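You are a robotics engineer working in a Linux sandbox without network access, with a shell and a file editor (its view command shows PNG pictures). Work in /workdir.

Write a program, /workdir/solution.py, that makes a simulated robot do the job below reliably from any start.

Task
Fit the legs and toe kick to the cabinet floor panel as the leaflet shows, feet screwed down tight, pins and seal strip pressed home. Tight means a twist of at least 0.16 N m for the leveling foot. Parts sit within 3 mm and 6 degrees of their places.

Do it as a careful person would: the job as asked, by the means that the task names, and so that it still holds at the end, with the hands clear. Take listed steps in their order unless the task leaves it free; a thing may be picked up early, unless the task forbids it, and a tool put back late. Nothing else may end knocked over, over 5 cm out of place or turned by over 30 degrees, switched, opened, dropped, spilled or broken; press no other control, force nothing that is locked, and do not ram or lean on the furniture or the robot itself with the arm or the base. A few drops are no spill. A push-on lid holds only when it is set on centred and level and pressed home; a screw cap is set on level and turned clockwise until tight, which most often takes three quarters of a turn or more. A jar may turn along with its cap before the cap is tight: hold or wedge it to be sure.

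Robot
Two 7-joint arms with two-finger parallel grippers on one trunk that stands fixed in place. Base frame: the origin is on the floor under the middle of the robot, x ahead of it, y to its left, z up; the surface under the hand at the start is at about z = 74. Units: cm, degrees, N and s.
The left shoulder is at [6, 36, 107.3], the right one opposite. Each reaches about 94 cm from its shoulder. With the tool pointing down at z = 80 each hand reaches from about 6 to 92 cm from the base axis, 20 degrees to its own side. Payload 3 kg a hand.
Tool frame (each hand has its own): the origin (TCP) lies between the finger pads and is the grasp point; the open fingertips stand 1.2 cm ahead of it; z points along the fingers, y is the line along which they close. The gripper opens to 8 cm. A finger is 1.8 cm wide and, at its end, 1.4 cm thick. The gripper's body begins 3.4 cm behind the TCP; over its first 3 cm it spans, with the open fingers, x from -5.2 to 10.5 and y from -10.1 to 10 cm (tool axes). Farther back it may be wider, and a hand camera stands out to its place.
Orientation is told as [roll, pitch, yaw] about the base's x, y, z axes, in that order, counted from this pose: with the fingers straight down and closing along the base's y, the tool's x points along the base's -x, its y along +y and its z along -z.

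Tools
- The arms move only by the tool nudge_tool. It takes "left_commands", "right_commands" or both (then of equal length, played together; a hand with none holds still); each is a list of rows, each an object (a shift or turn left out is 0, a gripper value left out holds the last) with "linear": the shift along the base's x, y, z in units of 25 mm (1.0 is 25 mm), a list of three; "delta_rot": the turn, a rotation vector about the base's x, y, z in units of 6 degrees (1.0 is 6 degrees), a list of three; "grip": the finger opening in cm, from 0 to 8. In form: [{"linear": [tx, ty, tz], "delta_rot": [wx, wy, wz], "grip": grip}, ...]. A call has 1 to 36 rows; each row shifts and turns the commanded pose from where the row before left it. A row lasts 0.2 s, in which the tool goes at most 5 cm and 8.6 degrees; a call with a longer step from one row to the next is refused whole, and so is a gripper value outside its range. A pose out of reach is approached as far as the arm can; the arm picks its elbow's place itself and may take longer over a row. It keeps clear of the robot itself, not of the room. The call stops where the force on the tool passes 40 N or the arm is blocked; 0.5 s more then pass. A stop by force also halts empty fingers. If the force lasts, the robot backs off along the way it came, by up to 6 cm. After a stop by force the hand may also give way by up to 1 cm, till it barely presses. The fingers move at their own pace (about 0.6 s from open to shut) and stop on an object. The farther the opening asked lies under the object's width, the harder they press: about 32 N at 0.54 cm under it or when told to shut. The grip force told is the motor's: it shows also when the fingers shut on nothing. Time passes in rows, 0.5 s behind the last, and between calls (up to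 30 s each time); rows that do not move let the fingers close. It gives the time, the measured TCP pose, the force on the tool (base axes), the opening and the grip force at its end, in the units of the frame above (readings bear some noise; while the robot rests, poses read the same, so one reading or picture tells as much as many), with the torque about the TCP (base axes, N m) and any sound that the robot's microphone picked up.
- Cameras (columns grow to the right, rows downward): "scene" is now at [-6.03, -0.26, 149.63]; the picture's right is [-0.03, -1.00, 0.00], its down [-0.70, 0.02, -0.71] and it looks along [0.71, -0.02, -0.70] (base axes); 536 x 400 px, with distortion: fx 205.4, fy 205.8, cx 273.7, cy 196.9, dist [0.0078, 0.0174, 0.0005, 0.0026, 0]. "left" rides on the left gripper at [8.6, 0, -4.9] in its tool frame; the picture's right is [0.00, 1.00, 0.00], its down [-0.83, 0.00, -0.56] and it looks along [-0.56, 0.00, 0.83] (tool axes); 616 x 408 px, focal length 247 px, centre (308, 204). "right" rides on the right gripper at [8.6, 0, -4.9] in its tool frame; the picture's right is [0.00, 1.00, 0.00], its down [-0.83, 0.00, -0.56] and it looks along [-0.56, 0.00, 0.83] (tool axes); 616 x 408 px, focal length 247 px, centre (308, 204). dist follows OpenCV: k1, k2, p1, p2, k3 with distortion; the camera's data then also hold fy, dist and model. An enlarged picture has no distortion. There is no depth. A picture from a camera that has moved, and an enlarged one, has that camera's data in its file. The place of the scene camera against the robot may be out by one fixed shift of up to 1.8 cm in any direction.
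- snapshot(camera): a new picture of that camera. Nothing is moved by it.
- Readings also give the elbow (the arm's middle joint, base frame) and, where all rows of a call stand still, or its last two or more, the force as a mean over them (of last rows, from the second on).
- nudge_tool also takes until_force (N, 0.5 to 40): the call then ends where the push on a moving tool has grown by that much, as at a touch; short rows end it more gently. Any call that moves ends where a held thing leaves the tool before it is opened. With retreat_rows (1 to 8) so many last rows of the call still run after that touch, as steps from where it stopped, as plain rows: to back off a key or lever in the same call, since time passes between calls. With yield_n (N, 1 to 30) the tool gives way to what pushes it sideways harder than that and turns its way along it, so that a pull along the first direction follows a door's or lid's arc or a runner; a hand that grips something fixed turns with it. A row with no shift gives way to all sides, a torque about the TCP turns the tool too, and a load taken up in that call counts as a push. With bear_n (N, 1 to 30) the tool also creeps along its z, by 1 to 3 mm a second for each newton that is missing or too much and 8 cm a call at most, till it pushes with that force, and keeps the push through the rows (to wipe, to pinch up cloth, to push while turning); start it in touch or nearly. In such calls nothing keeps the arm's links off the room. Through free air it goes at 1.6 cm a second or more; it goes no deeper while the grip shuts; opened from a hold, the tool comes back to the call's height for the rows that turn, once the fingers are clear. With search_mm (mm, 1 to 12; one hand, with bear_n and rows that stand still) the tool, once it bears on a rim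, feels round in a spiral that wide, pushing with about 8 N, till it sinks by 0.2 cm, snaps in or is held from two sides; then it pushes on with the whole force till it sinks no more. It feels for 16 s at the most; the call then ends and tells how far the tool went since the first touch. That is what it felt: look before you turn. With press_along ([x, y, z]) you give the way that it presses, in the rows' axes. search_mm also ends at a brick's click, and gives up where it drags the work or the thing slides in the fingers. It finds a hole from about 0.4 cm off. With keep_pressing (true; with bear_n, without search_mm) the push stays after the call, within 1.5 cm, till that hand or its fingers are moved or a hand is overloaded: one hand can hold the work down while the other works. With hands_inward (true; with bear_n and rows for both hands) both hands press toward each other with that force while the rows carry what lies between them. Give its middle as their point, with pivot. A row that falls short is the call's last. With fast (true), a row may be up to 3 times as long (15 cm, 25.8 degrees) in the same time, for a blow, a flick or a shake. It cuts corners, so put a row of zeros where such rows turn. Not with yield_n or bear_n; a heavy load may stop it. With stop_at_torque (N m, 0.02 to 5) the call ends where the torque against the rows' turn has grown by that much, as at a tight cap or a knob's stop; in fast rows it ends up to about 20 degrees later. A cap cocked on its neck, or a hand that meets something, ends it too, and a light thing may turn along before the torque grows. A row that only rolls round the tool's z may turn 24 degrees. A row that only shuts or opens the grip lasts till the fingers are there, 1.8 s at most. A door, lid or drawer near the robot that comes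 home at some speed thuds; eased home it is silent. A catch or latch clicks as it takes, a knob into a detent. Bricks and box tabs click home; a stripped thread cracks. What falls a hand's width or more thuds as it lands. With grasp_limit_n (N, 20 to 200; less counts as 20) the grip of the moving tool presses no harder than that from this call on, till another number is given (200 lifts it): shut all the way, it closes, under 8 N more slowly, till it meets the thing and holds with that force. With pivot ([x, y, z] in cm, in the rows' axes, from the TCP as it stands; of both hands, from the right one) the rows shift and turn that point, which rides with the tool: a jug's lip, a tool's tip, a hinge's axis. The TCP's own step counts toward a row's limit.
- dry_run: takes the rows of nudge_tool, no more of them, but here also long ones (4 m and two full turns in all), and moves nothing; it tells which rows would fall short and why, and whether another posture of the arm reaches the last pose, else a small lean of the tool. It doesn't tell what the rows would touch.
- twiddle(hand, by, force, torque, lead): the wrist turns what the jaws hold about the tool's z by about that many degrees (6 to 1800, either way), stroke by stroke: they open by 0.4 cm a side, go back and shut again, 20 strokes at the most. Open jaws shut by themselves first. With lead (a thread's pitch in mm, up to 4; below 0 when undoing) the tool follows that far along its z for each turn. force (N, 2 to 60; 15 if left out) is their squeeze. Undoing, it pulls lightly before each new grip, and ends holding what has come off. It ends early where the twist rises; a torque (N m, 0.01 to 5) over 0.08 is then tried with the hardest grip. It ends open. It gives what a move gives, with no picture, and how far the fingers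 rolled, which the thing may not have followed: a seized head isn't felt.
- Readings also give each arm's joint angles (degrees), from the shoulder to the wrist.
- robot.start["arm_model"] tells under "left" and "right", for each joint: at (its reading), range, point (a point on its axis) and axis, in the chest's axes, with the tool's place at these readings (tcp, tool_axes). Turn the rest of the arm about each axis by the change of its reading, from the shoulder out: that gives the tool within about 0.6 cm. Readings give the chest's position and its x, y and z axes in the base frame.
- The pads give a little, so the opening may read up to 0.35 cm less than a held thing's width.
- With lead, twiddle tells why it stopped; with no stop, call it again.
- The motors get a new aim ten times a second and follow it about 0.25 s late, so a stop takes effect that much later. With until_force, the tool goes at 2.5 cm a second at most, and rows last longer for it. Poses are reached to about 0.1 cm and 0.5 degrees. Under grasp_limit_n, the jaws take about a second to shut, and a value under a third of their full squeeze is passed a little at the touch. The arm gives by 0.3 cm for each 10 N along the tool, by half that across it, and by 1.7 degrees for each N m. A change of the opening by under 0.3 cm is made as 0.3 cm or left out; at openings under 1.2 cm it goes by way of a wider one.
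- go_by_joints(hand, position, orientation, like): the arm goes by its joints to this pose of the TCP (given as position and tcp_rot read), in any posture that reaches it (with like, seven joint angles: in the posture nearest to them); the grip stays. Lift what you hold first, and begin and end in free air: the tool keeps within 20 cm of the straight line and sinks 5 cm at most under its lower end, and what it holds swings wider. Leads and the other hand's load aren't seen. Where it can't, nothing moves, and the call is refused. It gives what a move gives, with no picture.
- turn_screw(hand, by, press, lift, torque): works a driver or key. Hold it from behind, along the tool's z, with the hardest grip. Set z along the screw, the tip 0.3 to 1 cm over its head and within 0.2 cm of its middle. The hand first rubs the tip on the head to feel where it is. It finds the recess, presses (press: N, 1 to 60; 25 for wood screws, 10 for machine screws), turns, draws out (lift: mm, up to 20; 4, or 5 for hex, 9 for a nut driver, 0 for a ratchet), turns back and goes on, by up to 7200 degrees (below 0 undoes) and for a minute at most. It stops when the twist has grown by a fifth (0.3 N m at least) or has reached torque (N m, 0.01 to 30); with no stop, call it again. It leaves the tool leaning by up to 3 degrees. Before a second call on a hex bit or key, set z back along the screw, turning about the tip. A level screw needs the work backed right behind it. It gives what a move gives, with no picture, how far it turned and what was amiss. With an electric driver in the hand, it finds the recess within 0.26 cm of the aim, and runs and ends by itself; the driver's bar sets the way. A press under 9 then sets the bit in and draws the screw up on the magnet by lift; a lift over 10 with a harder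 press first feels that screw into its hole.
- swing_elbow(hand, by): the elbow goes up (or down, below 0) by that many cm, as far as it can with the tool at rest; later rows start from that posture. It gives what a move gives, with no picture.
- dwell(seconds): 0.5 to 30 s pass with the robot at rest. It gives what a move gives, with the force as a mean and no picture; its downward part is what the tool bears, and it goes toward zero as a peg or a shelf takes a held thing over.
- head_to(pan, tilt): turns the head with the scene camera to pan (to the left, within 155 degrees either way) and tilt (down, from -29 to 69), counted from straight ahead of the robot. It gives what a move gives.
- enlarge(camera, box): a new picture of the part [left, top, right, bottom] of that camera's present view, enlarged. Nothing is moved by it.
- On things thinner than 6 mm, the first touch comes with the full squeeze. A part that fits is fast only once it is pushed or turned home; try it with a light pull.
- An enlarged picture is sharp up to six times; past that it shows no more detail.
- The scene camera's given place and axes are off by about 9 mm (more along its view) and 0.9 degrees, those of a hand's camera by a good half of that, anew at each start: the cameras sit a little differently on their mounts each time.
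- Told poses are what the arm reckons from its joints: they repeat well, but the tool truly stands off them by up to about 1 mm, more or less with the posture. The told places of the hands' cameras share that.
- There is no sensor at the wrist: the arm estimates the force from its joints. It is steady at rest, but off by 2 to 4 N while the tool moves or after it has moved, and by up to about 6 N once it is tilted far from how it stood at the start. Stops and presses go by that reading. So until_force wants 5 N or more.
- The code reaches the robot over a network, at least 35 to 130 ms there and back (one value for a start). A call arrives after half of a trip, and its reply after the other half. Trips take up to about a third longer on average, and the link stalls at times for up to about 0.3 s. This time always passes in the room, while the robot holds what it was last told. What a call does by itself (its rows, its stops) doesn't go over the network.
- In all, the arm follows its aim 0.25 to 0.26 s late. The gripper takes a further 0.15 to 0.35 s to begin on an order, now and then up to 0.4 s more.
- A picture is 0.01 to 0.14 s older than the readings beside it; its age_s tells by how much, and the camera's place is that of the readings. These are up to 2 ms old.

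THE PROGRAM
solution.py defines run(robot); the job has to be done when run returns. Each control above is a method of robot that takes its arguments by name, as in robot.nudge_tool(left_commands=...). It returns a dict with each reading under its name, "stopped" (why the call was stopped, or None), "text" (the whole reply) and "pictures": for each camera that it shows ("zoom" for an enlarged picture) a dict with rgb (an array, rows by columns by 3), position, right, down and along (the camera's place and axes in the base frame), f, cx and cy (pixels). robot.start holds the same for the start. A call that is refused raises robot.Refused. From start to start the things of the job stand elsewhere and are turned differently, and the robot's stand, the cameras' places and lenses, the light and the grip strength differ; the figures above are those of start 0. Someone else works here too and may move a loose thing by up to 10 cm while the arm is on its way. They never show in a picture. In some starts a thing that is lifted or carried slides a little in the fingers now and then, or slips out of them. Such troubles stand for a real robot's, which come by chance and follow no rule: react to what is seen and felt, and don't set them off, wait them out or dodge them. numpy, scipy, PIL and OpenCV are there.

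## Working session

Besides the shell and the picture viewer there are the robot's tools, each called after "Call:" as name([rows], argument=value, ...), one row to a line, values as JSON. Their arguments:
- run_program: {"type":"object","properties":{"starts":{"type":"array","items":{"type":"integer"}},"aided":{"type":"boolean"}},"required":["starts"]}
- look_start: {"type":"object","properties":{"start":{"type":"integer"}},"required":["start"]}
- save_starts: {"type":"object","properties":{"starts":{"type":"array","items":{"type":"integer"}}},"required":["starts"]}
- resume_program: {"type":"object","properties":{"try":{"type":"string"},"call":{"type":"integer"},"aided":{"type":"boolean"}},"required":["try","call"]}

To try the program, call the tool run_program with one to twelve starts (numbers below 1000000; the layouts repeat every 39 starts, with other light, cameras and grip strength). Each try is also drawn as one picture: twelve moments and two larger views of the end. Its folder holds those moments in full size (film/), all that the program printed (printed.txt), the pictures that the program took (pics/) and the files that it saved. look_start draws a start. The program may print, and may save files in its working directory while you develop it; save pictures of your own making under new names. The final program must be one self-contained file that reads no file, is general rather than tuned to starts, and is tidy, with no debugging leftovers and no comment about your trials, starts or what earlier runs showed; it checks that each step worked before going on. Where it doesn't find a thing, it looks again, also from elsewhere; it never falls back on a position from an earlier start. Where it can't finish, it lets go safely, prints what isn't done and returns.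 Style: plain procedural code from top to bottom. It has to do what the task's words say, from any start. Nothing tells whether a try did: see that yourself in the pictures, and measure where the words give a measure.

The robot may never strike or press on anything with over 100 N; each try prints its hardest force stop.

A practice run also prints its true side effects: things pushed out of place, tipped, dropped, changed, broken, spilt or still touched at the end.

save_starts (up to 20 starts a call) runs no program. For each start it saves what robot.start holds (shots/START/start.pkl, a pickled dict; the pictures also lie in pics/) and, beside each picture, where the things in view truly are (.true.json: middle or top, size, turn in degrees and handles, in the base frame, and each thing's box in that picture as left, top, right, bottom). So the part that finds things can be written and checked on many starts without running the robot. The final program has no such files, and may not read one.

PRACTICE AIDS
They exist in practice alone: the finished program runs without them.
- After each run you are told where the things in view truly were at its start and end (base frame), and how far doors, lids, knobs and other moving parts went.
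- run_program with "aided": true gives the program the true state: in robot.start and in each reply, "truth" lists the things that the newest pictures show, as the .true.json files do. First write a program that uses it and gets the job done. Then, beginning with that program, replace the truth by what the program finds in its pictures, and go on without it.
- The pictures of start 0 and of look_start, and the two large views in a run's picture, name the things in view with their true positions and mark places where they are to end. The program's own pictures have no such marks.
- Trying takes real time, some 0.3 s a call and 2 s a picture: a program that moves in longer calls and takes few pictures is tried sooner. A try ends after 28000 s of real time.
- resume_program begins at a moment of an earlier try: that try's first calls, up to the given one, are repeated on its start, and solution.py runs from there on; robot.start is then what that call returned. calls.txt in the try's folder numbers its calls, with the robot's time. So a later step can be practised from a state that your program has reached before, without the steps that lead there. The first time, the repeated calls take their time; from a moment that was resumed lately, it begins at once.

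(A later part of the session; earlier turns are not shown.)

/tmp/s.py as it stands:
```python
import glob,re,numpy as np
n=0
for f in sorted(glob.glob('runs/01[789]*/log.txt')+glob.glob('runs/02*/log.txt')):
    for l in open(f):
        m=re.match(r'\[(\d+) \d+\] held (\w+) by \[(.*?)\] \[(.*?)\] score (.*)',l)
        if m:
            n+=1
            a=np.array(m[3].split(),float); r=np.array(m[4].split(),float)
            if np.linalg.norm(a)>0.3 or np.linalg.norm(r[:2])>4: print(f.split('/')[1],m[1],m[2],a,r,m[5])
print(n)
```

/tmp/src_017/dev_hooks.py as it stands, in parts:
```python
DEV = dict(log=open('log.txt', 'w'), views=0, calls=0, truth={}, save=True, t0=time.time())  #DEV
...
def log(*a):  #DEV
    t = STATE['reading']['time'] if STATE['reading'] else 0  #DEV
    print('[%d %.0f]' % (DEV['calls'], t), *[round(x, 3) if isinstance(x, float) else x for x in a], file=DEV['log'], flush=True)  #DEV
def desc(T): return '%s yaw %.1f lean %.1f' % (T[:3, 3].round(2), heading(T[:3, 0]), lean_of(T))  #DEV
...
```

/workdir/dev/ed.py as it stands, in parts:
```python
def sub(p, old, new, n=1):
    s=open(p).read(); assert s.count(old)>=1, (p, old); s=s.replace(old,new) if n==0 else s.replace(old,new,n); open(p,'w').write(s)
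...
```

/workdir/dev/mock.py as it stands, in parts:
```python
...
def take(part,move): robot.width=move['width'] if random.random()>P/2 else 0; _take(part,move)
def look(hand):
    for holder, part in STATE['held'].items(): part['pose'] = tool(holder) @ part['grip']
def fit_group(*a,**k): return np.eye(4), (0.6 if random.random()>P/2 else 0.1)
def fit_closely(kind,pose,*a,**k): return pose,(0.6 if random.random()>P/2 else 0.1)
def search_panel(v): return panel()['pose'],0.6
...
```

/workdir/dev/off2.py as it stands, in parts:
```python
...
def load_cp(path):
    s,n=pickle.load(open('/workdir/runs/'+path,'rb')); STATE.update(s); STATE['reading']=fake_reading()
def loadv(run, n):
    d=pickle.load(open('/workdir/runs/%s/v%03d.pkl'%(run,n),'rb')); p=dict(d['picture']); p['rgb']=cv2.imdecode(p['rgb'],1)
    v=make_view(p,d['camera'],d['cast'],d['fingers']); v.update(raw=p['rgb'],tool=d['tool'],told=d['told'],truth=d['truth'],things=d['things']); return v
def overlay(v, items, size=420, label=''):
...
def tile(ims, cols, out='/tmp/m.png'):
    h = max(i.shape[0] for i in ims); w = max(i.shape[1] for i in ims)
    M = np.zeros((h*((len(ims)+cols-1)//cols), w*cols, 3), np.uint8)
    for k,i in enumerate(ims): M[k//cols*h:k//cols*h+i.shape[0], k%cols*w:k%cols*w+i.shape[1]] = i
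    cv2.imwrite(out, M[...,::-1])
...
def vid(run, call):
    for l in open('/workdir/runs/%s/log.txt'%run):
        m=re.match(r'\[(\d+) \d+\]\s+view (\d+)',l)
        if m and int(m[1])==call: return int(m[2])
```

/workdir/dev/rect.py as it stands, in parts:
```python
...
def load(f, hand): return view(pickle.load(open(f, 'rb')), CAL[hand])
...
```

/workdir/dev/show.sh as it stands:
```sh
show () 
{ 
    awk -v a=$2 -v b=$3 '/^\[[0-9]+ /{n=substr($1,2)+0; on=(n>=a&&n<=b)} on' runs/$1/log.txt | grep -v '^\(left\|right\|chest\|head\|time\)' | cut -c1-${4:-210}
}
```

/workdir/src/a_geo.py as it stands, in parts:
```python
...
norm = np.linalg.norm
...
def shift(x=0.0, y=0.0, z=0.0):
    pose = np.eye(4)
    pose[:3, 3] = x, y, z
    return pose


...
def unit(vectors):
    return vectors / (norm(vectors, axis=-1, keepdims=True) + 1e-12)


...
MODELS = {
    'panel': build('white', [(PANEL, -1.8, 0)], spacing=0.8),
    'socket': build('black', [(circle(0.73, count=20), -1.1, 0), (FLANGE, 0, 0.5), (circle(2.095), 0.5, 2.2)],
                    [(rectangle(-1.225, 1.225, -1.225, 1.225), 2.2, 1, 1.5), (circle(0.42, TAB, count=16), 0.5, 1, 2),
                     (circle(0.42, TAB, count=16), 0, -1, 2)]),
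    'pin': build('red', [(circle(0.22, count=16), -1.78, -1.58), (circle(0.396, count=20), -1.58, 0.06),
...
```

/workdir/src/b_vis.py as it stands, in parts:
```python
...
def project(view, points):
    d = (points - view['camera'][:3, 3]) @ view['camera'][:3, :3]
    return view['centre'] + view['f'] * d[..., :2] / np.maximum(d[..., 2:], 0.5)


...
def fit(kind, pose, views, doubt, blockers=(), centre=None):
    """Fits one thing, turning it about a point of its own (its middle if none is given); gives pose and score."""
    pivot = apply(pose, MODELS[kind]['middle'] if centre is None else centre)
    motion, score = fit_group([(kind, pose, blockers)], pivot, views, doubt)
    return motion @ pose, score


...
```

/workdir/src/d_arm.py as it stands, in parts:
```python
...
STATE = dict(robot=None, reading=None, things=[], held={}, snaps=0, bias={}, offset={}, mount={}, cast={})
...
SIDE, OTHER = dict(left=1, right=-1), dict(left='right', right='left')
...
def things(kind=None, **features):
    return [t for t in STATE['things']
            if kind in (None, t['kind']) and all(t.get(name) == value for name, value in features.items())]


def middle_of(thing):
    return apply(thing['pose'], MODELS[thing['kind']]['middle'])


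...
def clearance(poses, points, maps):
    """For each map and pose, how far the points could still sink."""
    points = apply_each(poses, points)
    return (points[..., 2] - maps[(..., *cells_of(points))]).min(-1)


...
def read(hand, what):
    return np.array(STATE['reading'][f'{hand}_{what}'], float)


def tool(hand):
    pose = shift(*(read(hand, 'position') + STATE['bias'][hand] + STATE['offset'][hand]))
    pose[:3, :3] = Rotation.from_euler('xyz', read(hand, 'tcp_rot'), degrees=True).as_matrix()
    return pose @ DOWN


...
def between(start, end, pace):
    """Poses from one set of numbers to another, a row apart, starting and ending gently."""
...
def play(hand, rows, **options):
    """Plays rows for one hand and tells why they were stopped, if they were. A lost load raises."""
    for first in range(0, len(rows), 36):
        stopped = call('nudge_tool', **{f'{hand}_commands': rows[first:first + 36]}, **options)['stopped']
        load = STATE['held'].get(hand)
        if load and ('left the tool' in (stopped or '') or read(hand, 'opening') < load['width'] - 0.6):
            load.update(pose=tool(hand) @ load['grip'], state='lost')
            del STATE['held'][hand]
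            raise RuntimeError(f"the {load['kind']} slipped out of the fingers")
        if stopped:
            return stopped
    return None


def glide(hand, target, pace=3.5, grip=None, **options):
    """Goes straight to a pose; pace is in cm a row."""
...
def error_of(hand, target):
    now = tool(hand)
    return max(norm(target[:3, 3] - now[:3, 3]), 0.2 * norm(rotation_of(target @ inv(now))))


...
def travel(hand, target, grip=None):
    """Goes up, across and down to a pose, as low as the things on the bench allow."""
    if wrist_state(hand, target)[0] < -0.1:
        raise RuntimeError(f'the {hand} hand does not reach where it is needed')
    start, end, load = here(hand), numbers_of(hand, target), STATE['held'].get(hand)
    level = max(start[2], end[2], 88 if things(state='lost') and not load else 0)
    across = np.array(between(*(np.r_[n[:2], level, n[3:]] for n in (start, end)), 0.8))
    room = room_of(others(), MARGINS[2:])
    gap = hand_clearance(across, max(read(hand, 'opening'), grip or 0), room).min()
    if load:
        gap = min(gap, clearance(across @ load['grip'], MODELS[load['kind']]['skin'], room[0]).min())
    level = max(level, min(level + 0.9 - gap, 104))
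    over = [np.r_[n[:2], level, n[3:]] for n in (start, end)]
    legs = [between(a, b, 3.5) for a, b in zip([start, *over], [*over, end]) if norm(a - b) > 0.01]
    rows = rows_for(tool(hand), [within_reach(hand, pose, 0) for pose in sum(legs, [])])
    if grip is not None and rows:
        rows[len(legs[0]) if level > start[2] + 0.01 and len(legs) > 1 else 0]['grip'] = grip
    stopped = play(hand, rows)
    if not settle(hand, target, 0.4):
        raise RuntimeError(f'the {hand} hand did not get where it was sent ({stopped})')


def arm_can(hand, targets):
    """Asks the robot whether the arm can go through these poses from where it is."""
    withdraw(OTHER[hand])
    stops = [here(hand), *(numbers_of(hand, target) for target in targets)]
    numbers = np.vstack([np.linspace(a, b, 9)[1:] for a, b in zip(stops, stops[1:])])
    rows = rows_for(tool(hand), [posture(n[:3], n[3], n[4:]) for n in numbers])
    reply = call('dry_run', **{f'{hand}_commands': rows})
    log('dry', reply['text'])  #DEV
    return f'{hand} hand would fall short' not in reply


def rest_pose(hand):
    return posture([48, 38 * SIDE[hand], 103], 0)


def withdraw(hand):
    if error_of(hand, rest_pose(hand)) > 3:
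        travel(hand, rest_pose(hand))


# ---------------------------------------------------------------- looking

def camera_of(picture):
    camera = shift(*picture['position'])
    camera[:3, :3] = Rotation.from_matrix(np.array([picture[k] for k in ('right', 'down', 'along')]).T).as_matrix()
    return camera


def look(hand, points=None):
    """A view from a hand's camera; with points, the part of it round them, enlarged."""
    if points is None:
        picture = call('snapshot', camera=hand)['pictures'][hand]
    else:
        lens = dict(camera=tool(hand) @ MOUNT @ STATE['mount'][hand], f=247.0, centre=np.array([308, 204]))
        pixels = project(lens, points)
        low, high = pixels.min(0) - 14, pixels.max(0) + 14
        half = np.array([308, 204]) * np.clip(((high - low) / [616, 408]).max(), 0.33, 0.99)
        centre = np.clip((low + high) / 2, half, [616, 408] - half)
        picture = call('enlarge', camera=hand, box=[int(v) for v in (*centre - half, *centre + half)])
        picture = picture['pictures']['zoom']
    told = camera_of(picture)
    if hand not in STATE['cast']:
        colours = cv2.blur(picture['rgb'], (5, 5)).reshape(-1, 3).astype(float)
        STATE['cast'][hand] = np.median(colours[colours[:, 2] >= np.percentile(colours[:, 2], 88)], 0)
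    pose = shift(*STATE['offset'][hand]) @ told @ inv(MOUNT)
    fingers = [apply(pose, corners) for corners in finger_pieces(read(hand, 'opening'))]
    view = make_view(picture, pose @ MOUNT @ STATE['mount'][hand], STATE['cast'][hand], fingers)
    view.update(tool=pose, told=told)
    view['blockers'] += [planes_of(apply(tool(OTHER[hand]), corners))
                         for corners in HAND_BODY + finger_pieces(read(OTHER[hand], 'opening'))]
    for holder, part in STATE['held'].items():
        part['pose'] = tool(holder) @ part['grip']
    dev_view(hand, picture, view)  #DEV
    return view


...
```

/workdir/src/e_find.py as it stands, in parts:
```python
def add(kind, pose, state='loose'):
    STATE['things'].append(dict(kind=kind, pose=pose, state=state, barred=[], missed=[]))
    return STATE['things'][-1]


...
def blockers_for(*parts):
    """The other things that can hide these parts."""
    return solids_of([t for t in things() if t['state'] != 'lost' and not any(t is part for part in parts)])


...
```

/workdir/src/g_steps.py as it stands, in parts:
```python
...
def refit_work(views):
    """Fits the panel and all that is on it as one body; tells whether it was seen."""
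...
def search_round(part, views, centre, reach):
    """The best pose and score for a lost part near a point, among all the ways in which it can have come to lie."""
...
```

```bash
cd /workdir; . dev/show.sh; show 020_start94 395 401 300 | grep -v 'stage one\|view '; echo ...; show 020_start94 490 514 260 | grep -v 'stage one\|view '; echo ...; show 020_start97 332 340 300 | grep -v 'stage one\|view '
```

```text
[395 1208] refit work by [-0.008 -0.004 -0.012] [ 0.  0. -0.] score 0.571
[395 1208] search pin 18 [('[63.59  1.04 76.57] yaw -74.5 lean 90.8', 0.74), ('[63.06  1.36 75.96] yaw 2.4 lean 7.0', 0.55), ('[62.56  1.68 76.54] yaw -41.7 lean 85.9', 0.43), ('[64.12  1.18 76.6 ] yaw 100.0 lean 91.7', 0.39)]
[395 1208] found again pin [63.59  1.04 76.57] yaw -74.5 lean 90.8 0.74 ('locking pin', [63.9, 0.9, 76.6], -121.0, 90, [75.5, 77.6])
[395 1208] choose pin left cost 5.215 [  62.4    1.7   77.5 -210.8  -26.   -43.6    0. ] [  70.4   -7.    78.6 -120.5  -34.5   20.3    0. ] open 2.9 at [-0.92  0.01  1.35]
[396 1208] dry every row is in reach
[397 1226]     . l 36  [62.35  1.27 91.83] [  24.2   39.8 -175.3] F [-1.  -2.8  0.5] g 2.85 0.1 
[398 1228]     . l 10  [62.68  1.81 87.81] [ -0.2  50.7 149. ] F [-1.8 -1.7 -1.4] g 2.85 0.0 {'left hand out of reach, approached as far as the arm can': 'row 8 (row 8: joint 6 at its end (1 is at the shoulder); short by 2.5 cm and 0.0 degrees)'}
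[399 1229]     . l 6  [62.68  1.78 87.3 ] [  0.1  50.2 149.3] F [-1.3 -2.3 -0.3] g 2.85 0.0 {'left hand out of reach, approached as far as the arm can': 'row 1 (row 1: joint 6 at its end (1 is at the shoulder); short by 0.5 cm and 0.0 degrees)'}
[400 1230]     . l 6  [62.67  1.69 86.9 ] [  0.1  50.2 149.3] F [-1.7 -2.1 -0.8] g 2.85 0.0 {'left hand out of reach, approached as far as the arm can': 'row 1 (row 1: joint 6 at its end (1 is at the shoulder); short by 0.5 cm and 0.0 degrees)'}
[400 1230] TROUBLE the left hand did not get where it was sent (None)
[401 1231]     . l 2  [62.69  1.71 92.98] [  0.1  50.1 149.3] F [-1.2 -1.1 -2.6] g 2.85 0.1 
[401 1231] CHECKPOINT pin3_4 call 401
[401 1231] choose pin left cost 4.861 [  62.4    1.7   77.5 -210.8  -26.   -43.6    0. ] [  70.4   -7.    78.6 -120.5  -34.5   20.3    0. ] open 2.9 at [-0.92  0.01  1.35]
...
[490 1533] refit work by [-0.119  0.012 -0.088] [ 0.   0.  -0.1] score 0.544
[490 1533] search leg 19 [('[60.62 -2.16 77.46] yaw -52.6 lean 90.5', 0.76), ('[67.56  3.5  77.36] yaw -145.2 lean 89.0', 0.52), ('[66.22  2.48 77.7 ] yaw -47.8 lean 93.6', 0.5)]
[490 1533] found again leg [60.62 -2.16 77.46] yaw -52.6 lean 90.5 0.756 ('cabinet leg', [63.5, 0.1, 77.3], 129.0, 90, [75.4, 79.3])
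[490 1533] choose leg left cost 3.649 [ 65.7   2.   77.9  39.3 -22.5  27.5   0. ] [ 69.8 -10.9  82.8 -74.9 -53.1 -14.3   0. ] open 4.6 at [-0.48 -0.13  6.54]
[491 1533] dry every row is in reach
[492 1560]     . l 13  [65.67  2.05 82.41] [-0.4 35.7 39.1] F [-0.8 -0.4  1. ] g 4.56 0.0 
[493 1560] refit leg by [ 0.014  0.    -0.082] [-1.1 -1.5  0.1] score 0.823
[494 1562]     . l 3 {'until_force': 12} [65.69  1.92 79.46] [-2.1 35.  38. ] F [-1.  -0.4  0.6] g 4.56 0.0 
[495 1564]     . l 4 {'until_force': 10} [65.7   2.11 77.92] [-2.1 34.9 38. ] F [-2.1 -1.7  0.1] g 4.56 0.0 
[496 1566]     . l 1  [65.7   2.11 77.92] [-2.1 34.9 38. ] F [-2.  -1.7 -0.1] g 3.0 44.1 
[497 1567]     . l 4  [65.68  2.08 80.38] [-2.1 34.9 38. ] F [-2.5 -1.9 -2. ] g 3.0 43.8 
[498 1573]     . l 25  [ 69.93 -10.96  86.32] [  0.  -55.3 -74.8] F [-2.5 -1.6 -1.9] g 3.0 44.1 
[499 1573] held leg by [-0.004  0.027  0.093] [ 1.1 -0.4 -0.1] score 0.712
[499 1573] refit work by [-0.221 -0.17   0.1  ] [-0.   0.   0.4] score 0.604
[500 1574]     . l 2 {'until_force': 12} [ 69.51 -10.87  85.32] [  1.3 -54.5 -74.9] F [-0.8 -2.6 -0.3] g 3.0 43.4 
[501 1576]     . l 2 {'until_force': 10} [ 69.66 -10.91  84.89] [  1.3 -54.5 -74.9] F [-0.6 -2.2 -0.1] g 3.0 43.6 
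[502 1578]     . l 8 {'until_force': 9} [ 69.56 -10.98  82.97] [  1.3 -54.6 -74.9] F [ 0.  -2.8  1.8] g 2.96 41.9 
[502 1578] lowered [-0.02  -0.085 -0.089] [ 0.1  0.1 -0.2]
[503 1579]     . l 1  [ 69.54 -10.96  82.87] [  1.3 -54.6 -74.9] F [-0.4 -2.6  0. ] g 3.95 0.0 
[504 1580]     . l 5  [ 69.52 -10.95  87.41] [  1.3 -54.5 -74.9] F [-0.9 -1.9 -3.4] g 3.95 0.1 
[505 1580] refit work by [ 0.072 -0.022 -0.02 ] [-0.   0.  -0.1] score 0.524
[505 1580] in place leg 3 [0.08 0.04 0.01] yaw -178.4 lean 0.2 score 0.593 ('cabinet leg', [69.9, -11.5, 79.9], 89.0, 0, [76.3, 83.5])
[505 1580] CHECKPOINT leg2_0 call 505
[505 1580] choose leg left cost 0.133 [  84.6   27.    80.2 -115.7    0.    -0.     0. ] [  69.6   10.9   82.6 -104.5    0.    -0.     0. ] open 4.6 at [0.  0.  6.2]
[506 1585]     . l 15  [84.57 27.04 84.63] [   0.4    0.  -115.4] F [-1.2 -1.9  0.7] g 4.56 0.2 
[507 1585] refit leg by [-0.275  0.387  0.019] [ 0.2 -0.1 -2.5] score 0.23
[507 1585] TROUBLE the leg is not where it was
[508 1587]     . l 5  [84.56 27.02 93.07] [   0.4    0.  -115.4] F [-1.2 -2.4 -0.7] g 4.56 0.1 
[508 1587] CHECKPOINT leg2_1 call 508
[509 1591]     . l 18  [79.15 27.01 91.7 ] [-0.2 -0.2 -0.2] F [-0.9 -2.6 -0.1] g 7.94 0.1 
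[511 1595]     . l 14  [83.4  29.47 92.51] [  0.   10.1 -75. ] F [-1.6 -2.9 -0.6] g 7.94 0.0 
[513 1600]     . l 20  [80.99 22.92 91.83] [ 0.  0. 50.] F [-3.1 -2.1  1.6] g 7.94 0.1 
[514 1600] refit work by [ 0.267  0.102 -0.059] [ 0.   0.  -0.2] score 0.637
[514 1600] search leg 20 [('[84.44 27.84 73.92] yaw 86.7 lean 0.1', 0.55), ('[84.44 27.85 82.92] yaw 92.7 lean 179.6', 0.25), ('[83.09 25.93 76.51] yaw 147.5 lean 90.6', 0.09), ('[85.24 27.93 73.34] yaw 134.4 lean 2.6', -0.7)]
[514 1600] found again leg [84.44 27.84 73.92] yaw 86.7 lean 0.1 0.551 ('cabinet leg', [84.5, 27.8, 77.6], -93.0, 0, [74.0, 81.2])
[514 1600] choose leg left cost 0.053 [84.4 27.8 80.1 41.7 -0.  -0.1  0. ] [69.9 11.  82.5 45.4  0.  -0.   0. ] open 4.6 at [0.  0.  6.2]
...
[332 752] refit work by [ 0.037  0.006 -0.046] [ 0.  -0.  -0.2] score 0.512
[332 752] search clip 26 [('[86.74 -6.42 74.16] yaw -111.7 lean 1.0', 0.72), ('[83.94 -5.53 76.2 ] yaw 26.2 lean 95.3', 0.3)]
[332 752] found again clip [86.74 -6.42 74.16] yaw -111.7 lean 1.0 0.716 ('toe kick clip', [86.5, -6.8, 75.7], 157.0, 0, [74.0, 77.4])
[332 752] choose clip right cost 5.161 [ 86.1  -6.8  75.8 157.9 -15.9 -42.1   0. ] [ 70.4  10.8  80.4 -89.6  45.    0.3  -0. ] open 6.85 at [ 0.57 -0.42  1.66]
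[333 752] dry every row is in reach
[334 790]     . r 36  [86.11 -6.8  88.97] [ -1.7  45.1 156.9] F [-0.6 -3.   1.8] g 6.86 0.1 
[335 792]     . r 4  [86.16 -6.83 80.35] [ -1.5  44.9 157.3] F [-2.3 -0.4  1.7] g 6.86 0.0 
[336 792] refit clip by [ 0.035 -0.012 -0.098] [ 1.8  0.8 -1.7] score 0.742
[337 794]     . r 4 {'until_force': 12} [86.19 -6.89 77.31] [ -3.1  43.6 154.6] F [-1.5 -1.6  3.1] g 6.86 0.0 
[338 795]     . r 4 {'until_force': 10} [86.23 -6.75 76.05] [ -3.3  43.8 154.5] F [-0.6 -1.3  0.6] g 6.86 0.0 
[339 796]     . r 1  [86.24 -6.76 76.05] [ -3.3  43.8 154.5] F [-0.3 -1.4  0.8] g 6.86 0.2 
[340 797]     . r 2  [86.06 -6.86 80.12] [ -3.   43.6 154.7] F [-1.8 -0.6  0.6] g 6.86 0.1 
[340 797] TROUBLE the clip did not come to lie between the fingers
```

```bash
cd /workdir; cat > /tmp/a.py <<'E'
exec(open('/workdir/dev/off2.py').read())
ims=[]
for run,call in (('020_start78',67),('020_start96',122),('020_start80',455)):
    n=next(vid(run,c) for c in range(call,call+9) if vid(run,c))
    for k in (n,n+1):
        v=loadv(run,k); ims.append(v['raw'])
    kind={'020_start78':'socket','020_start96':'pin','020_start80':'foot'}[run]
    seen=set()
    for k in range(n,n+24):
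        for t in loadv(run,k)['truth']:
            if kind in t['name']: seen.add(tuple(t['centre']))
    print(run,sorted(seen))
tile(ims,2)
E
python3 /tmp/a.py; . dev/show.sh; show 020_start78 66 67; show 020_start96 121 122; show 020_start80 454 455
```

```text
020_start78 [(29.8, 33.3, 1.9), (59.5, 8.2, 76.3), (65.3, 37.0, 77.1), (65.5, 25.5, 77.1)]
020_start96 [(73.6, 26.3, 76.3), (74.9, 31.6, 76.3), (76.3, 36.9, 76.3)]
020_start80 [(57.7, -41.8, 76.3), (61.6, -27.5, 76.4), (67.4, -35.1, 76.3)]
[66 180]     . l 4  [57.38 38.03 81.01] [ 0.   0.2 76.3] F [-0.4 -0.1  1. ] g 4.06 33.4 
[67 185]     . l 18  [58.82  2.31 82.02] [  0.1   0.3 -50.1] F [-1.6 -0.2  0.2] g 5.28 0.0 
[67 185] DROPPED socket [58.78  2.37 80.04] yaw 144.6 lean 0.3
[67 185] TROUBLE test drop of the socket
[121 309]     . l 4  [71.94 20.97 80.4 ] [ -0.3  -0.2 -59.5] F [-0.2  0.6 -1.1] g 1.35 45.6 
[122 311]     . l 6  [60.87 13.3  81.82] [ -0.1  -0.2 -68.2] F [-1.5  0.   0.4] g 2.55 0.1 
[122 311] DROPPED pin [60.89 13.27 80.45] yaw -8.1 lean 0.3
[122 311] TROUBLE test drop of the pin
[454 1059]     . r 4  [ 59.09 -33.55  80.55] [ -0.2   0.5 -46.1] F [-0.2 -0.2 -0.3] g 4.64 31.6 {'stops so far': '1, the hardest at 40 N'}
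[455 1062]     . r 13  [ 64.53 -11.06  88.71] [ -0.3   0.3 -30.6] F [-0.1 -1.2  1.3] g 5.84 0.1 {'stops so far': '1, the hardest at 40 N'}
[455 1062] DROPPED foot [ 64.56 -11.08  87.21] yaw 14.4 lean 0.3
[455 1062] TROUBLE test drop of the foot
```

View /tmp/m.png

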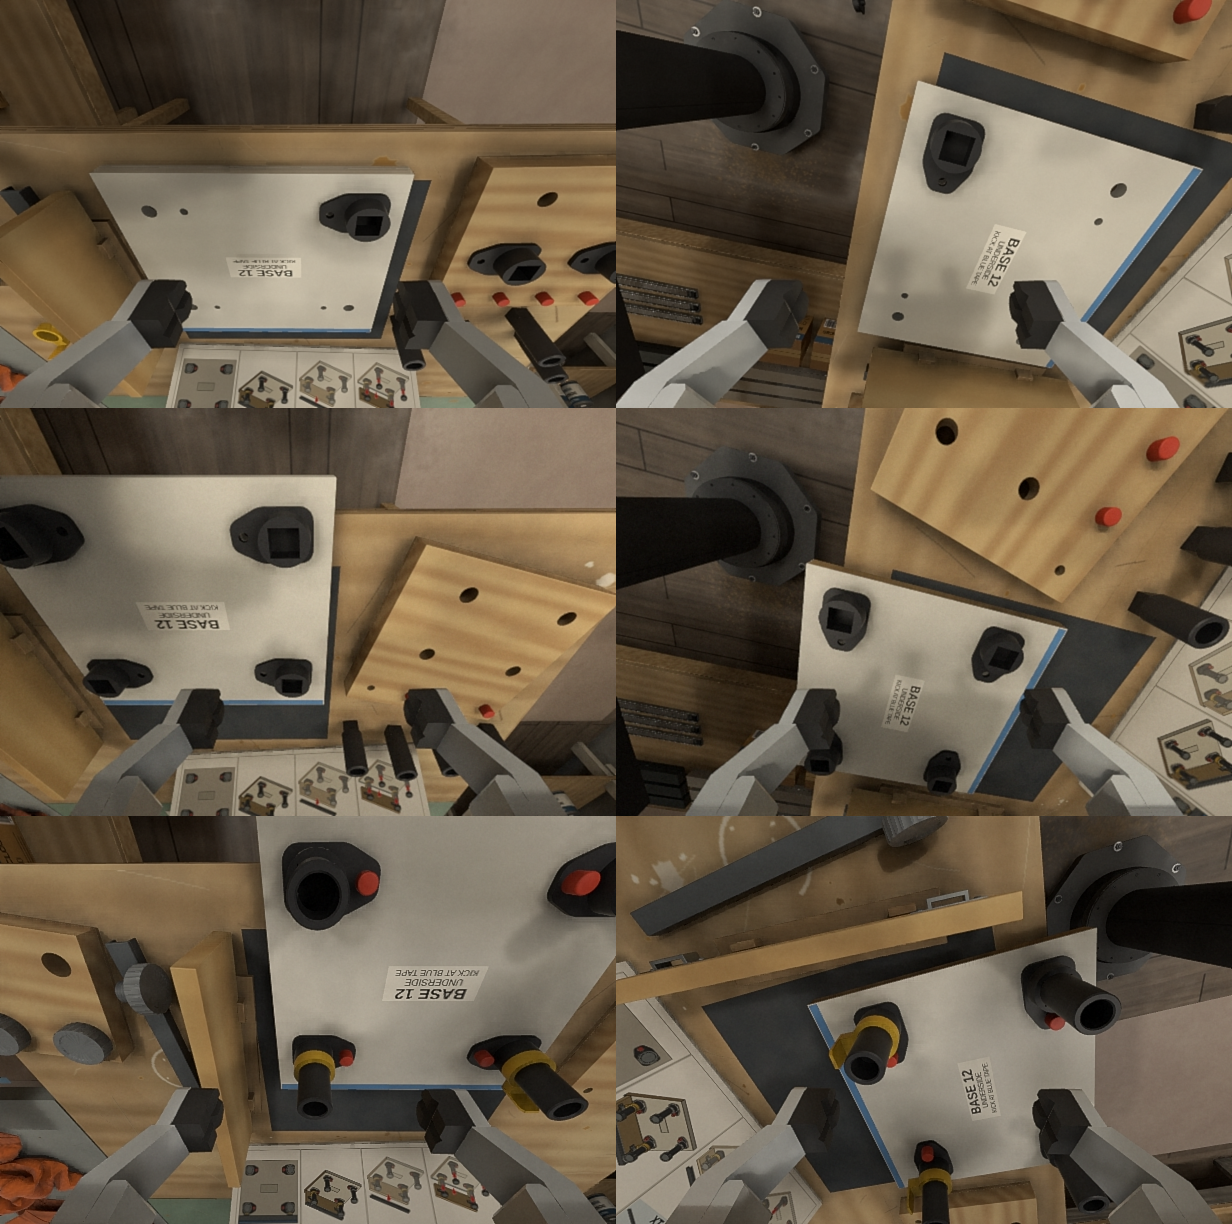

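```bash
cd /workdir; . dev/show.sh; show 020_start94 158 187 330 | grep -v '  \. '; cat > /tmp/a.py <<'E'
exec(open('/workdir/dev/off2.py').read())
run='020_start94'
ims=[]
for c in range(159,188):
    n=vid(run,c)
    if n:
        v=loadv(run,n); p=project(v,np.array([[65.1,15.8,74.8]]))[0]
        s=5;A=np.array([[s,0,150-s*p[0]],[0,s,150-s*p[1]]]); im=cv2.warpAffine(v['raw'],A,(300,300),flags=cv2.INTER_CUBIC)
        cv2.putText(im,str(c),(3,14),0,0.5,(255,0,255),1); ims.append(im)
tile(ims,4)
E
python3 /tmp/a.py
```

```text
[158 391] DROPPED pin [64.94 12.14 79.83] yaw -27.6 lean 0.5
[158 391] TROUBLE test drop of the pin
[159 392] CHECKPOINT pin1_1 call 159
[161 395]     view 48 left 247.0
[163 399]     view 49 left 247.0
[165 404]     view 50 left 247.0
[165 404] refit work by [0.056 0.05  0.03 ] [0.  0.  0.1] score 0.621
[165 404] stage one [('[65.28 15.9  74.68] yaw -95.6 lean 90.8', 0.47), ('[65.05 15.54 74.83] yaw 66.7 lean 93.3', 0.41)]
[165 404] search pin 24 [('[65.29 15.89 74.7 ] yaw -76.7 lean 90.3', 0.47), ('[65.05 15.54 74.84] yaw 78.4 lean 93.2', 0.42), ('[64.78 16.19 75.22] yaw 123.6 lean 89.4', 0.36), ('[65.72 16.14 75.88] yaw -27.7 lean 14.7', 0.33)]
[167 419]     view 51 left 247.0
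[169 423]     view 52 left 247.0
[171 428]     view 53 left 247.0
[171 428] refit work by [-0.066  0.038  0.023] [ 0.  0. -0.] score 0.606
[171 428] stage one [('[65.13 15.8  74.81] yaw 151.7 lean 92.1', 0.51), ('[64.67 15.61 76.15] yaw 158.9 lean 91.8', 0.35)]
[171 428] search pin 24 [('[65.12 15.79 74.83] yaw -179.4 lean 93.5', 0.42), ('[64.76 15.66 75.86] yaw -178.2 lean 93.2', 0.35), ('[64.98 15.71 74.66] yaw 28.2 lean 102.2', 0.34), ('[65.37 15.68 75.61] yaw -0.6 lean 11.9', 0.33)]
[173 445]     view 54 left 247.0
[175 448]     view 55 left 247.0
[177 453]     view 56 left 247.0
[177 453] refit work by [ 0.086  0.044 -0.015] [ 0.   0.  -0.1] score 0.652
[177 453] stage one [('[65.26 15.99 74.75] yaw -33.1 lean 87.7', 0.49), ('[64.94 15.58 74.99] yaw 11.1 lean 98.5', 0.44)]
[177 453] search pin 24 [('[64.85 15.94 75.5 ] yaw -171.8 lean 76.2', 0.55), ('[65.27 15.98 74.74] yaw -16.5 lean 87.6', 0.5), ('[64.76 16.26 75.07] yaw -10.4 lean 98.9', 0.44), ('[64.94 15.59 75.01] yaw 9.2 lean 99.6', 0.43)]
[177 453] found again pin [64.85 15.94 75.5 ] yaw -171.8 lean 76.2 0.549 ('leg socket', [70.0, 9.8, 76.3], -89.0, 0, [74.7, 78.0])
[177 453] shove pin left [ 68.7  16.   77.2 -90.  -15.    0.    0. ] [-2.  0.  0.]
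[181 491] CHECKPOINT pin1_2 call 181
[183 495]     view 57 left 247.0
[185 499]     view 58 left 247.0
[187 504]     view 59 left 247.0
[187 504] refit work by [-0.034 -0.068 -0.   ] [0.  0.  0.1] score 0.627
[187 504] stage one [('[65.24 15.91 74.88] yaw 135.2 lean 92.7', 0.53), ('[64.69 15.87 75.6 ] yaw 173.5 lean 82.3', 0.42)]
[187 504] search pin 7 [('[65.24 15.92 74.92] yaw -103.8 lean 93.6', 0.55), ('[64.69 15.87 75.6 ] yaw 151.5 lean 82.4', 0.41), ('[65.09 15.39 74.83] yaw -170.9 lean 64.5', 0.4), ('[65.11 16.34 74.7 ] yaw -168.5 lean 81.8', 0.37)]
[187 504] found again pin [65.24 15.92 74.92] yaw -103.8 lean 93.6 0.547 ('leg socket', [70.0, 9.8, 76.3], -89.0, 0, [74.7, 78.0])
[187 504] TROUBLE the pin lies where no hand can get at it
```

View /tmp/m.png

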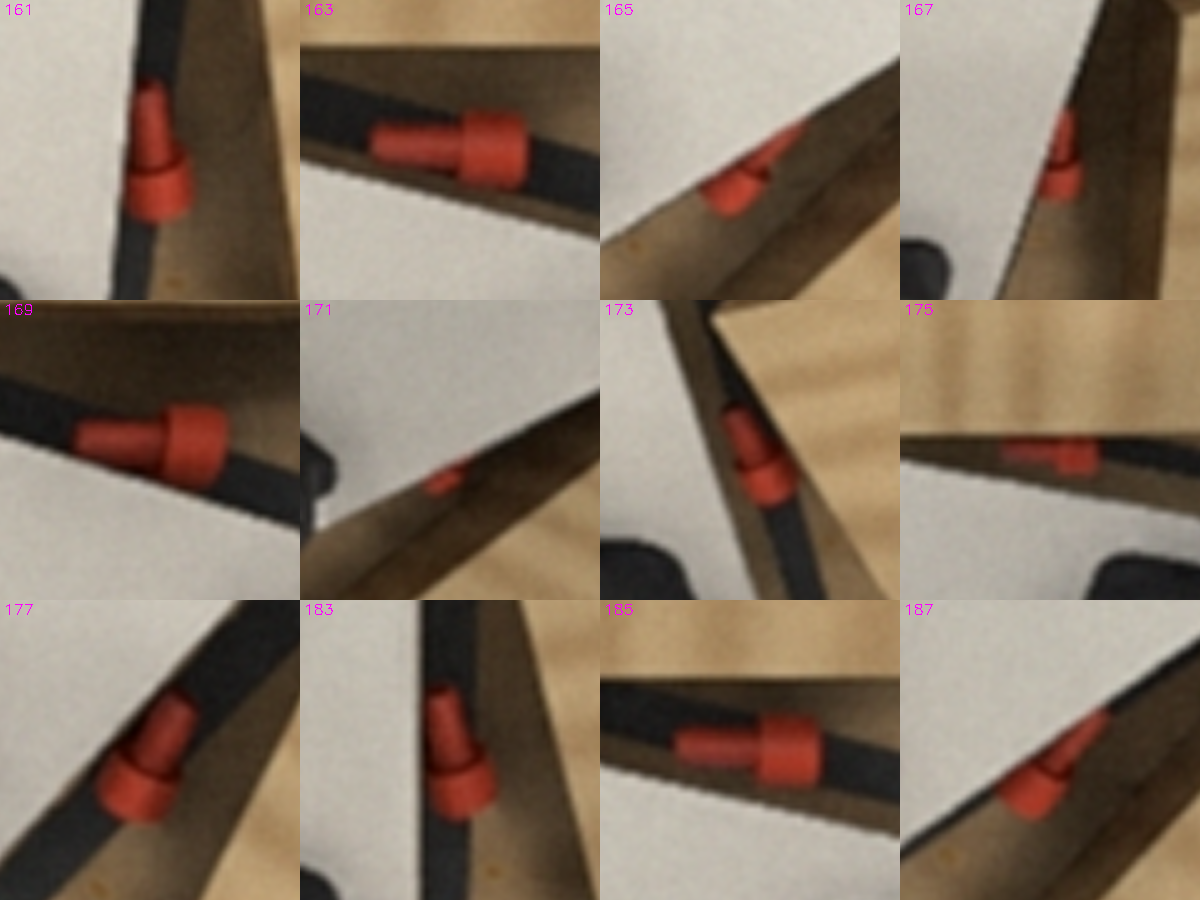

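```bash
cd /workdir; cat > /tmp/a.py <<'E'
exec(open('/workdir/dev/off2.py').read())
run='020_start94'
load_cp(run+'/cp_pin1_1.pkl')
vs=[loadv(run,n) for n in (48,49,50)]
part=things('pin',state='lost')[0]
refit_work(vs)
p,s=search_round(part,vs,middle_of(part)[:2],12)
print(desc(p),p[:3,2],s)
for v in vs: print(fit('pin',p,[v],[.02]*3+[.3]*3,blockers_for(part))[1], desc(fit('pin',p,[v],[.2,.2,.02]+[3]*3,blockers_for(part))[0]))
tile([overlay(v,[('pin',p)]) for v in vs],3)
print([ (t['kind'],desc(t['pose'])) for t in things(state='fixed')])
E
python3 /tmp/a.py
```

```text
[0 0] refit work by [0.056 0.05  0.03 ] [0.  0.  0.1] score 0.621
[0 0] stage one [('[65.28 15.9  74.68] yaw -95.6 lean 90.8', 0.47), ('[65.05 15.54 74.83] yaw 66.7 lean 93.3', 0.41)]
[0 0] search pin 24 [('[65.29 15.89 74.7 ] yaw -76.7 lean 90.3', 0.47), ('[65.05 15.54 74.84] yaw 78.4 lean 93.2', 0.42), ('[64.78 16.19 75.22] yaw 123.6 lean 89.4', 0.36), ('[65.72 16.14 75.88] yaw -27.7 lean 14.7', 0.33)]
[65.29 15.89 74.7 ] yaw -76.7 lean 90.3 [ 0.96   0.28  -0.006] 0.47169746319054007
0.4743007291316543 [65.23 15.77 74.69] yaw -84.6 lean 90.8
0.5378801661293661 [65.3  15.93 74.68] yaw -104.7 lean 93.8
0.5470222075856727 [65.26 15.95 74.69] yaw -89.5 lean 91.6
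[('panel', '[62.65 -0.2  75.8 ] yaw 0.3 lean 0.0'), ('socket tray', '[66.46 30.14 74.  ] yaw 15.3 lean 0.0'), ('foot tray', '[ 63.26 -38.51  74.  ] yaw 5.6 lean 0.0'), ('rest', '[ 72.75 -21.59  74.  ] yaw 89.8 lean 0.0'), ('leaflet', '[92.46  1.35 74.45] yaw -5.4 lean 89.9')]
```

View /tmp/m.png

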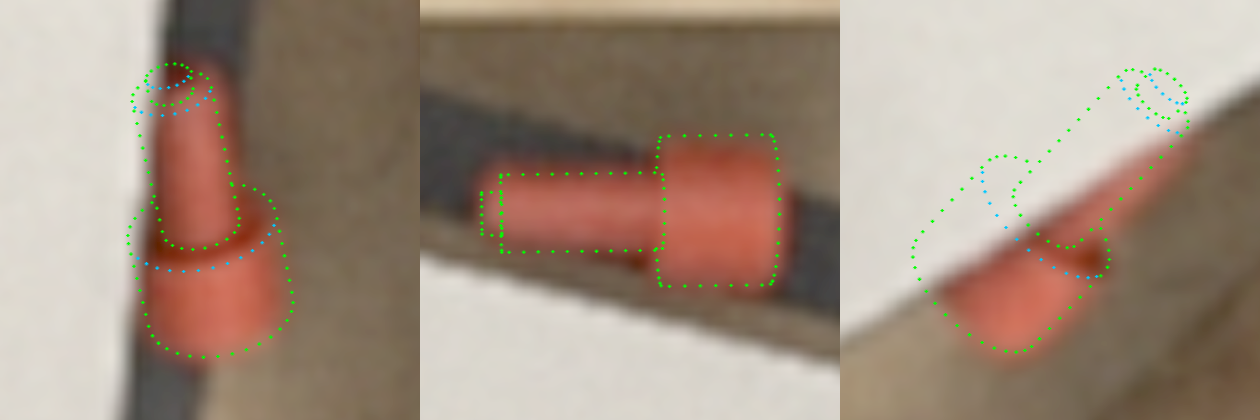

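```bash
cd /workdir; cat dev/ed.py; cp -r src dev/old/src_020
cat > /tmp/e.py <<'E'
exec(open('/workdir/dev/ed.py').read())
# ---- arm
sub(D, '''            load.update(pose=tool(hand) @ load['grip'], state='lost')
            del STATE['held'][hand]
''', '''            back = (start - tool(hand))[:3, 3]
            load.update(pose=shift(*unit(back) * min(norm(back) / 2, 6)) @ tool(hand) @ load['grip'], state='lost')
            del STATE['held'][hand]
''')
sub(D, '''    for first in range(0, len(rows), 36):
        stopped = call(''', '''    start = tool(hand)
    for first in range(0, len(rows), 36):
        stopped = call(''')
sub(D, '''        gap = min(gap, clearance(across @ load['grip'], MODELS[load['kind']]['skin'], room[0]).min())
''', '''        gap = min(gap, clearance(across @ load['grip'], MODELS[load['kind']]['skin'], room[0]).min() - 1)
''')
sub(D, '''    """Goes up, across and down to a pose, as low as the things on the bench allow."""''',
       '''    """Goes up, across and down to a pose, as low as the things on the bench allow; a load is given room to slide."""''')
sub(D, '''def withdraw(hand):
    if error_of(hand, rest_pose(hand)) > 3:
''', '''def unwind(hand):
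    """Gives an arm whose elbow has wandered off, or has stretched through, its usual posture again."""
    joints = read(hand, 'joint angles')
    if max(abs(joints[[0, 2]])) > 85 or joints[3] < 27:
        log('unwind', hand, joints)  #DEV
        glide(hand, shift(z=max(97 - tool(hand)[2, 3], 1)) @ tool(hand))
        call('go_by_joints', hand=hand, position=list(rest_pose(hand)[:3, 3]), orientation=[0, 0, 0],
             like=[0, -20, 0, 135, 0, 65, 0])


def withdraw(hand):
    unwind(hand)
    if error_of(hand, rest_pose(hand)) > 3:
''')
between(D, 'def look(hand, points=None):', "    told = camera_of(picture)", '''def look(hand):
    """A view from a hand's camera."""
    picture = call('snapshot', camera=hand)['pictures'][hand]
''')
sub(D, '''    """Asks the robot whether the arm can go through these poses from where it is."""
    withdraw(OTHER[hand])
''', '''    """Asks the robot whether the arm can go through these poses from where it is."""
    make_way(hand)
''')
sub(D, '''

# ---------------------------------------------------------------- looking
''', '''

def make_way(hand):
    """Gets an empty hand ready to work, and the other one out of its way."""
    withdraw(OTHER[hand])
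    if hand not in STATE['held']:
        unwind(hand)


# ---------------------------------------------------------------- looking
''')
E
python3 /tmp/e.py; sed -n '/^def look/,/told = /p' src/d_arm.py; grep -n 'withdraw(OTHER' src/[d-h]_*.py
```

```text
def sub(p, old, new, n=1):
    s=open(p).read(); assert s.count(old)>=1, (p, old); s=s.replace(old,new) if n==0 else s.replace(old,new,n); open(p,'w').write(s)
def between(p, a, b, new):
    s=open(p).read(); i=s.index(a); j=s.index(b,i); open(p,'w').write(s[:i]+new+s[j:])
A,B,C,D,E_,F,G,H=['/workdir/src/%s.py'%n for n in ('a_geo','b_vis','c_search','d_arm','e_find','f_plan','g_steps','h_main')]
def look(hand):
    """A view from a hand's camera."""
    picture = call('snapshot', camera=hand)['pictures'][hand]
    told = camera_of(picture)
src/d_arm.py:280:    withdraw(OTHER[hand])
src/e_find.py:97:    withdraw(OTHER[hand])
src/g_steps.py:199:    withdraw(OTHER[hand])
src/g_steps.py:340:    withdraw(OTHER[hand])
src/g_steps.py:517:    withdraw(OTHER[hand])
src/g_steps.py:543:    withdraw(OTHER[hand])
src/g_steps.py:555:    withdraw(OTHER[hand])
src/h_main.py:16:        withdraw(OTHER[hand])
```

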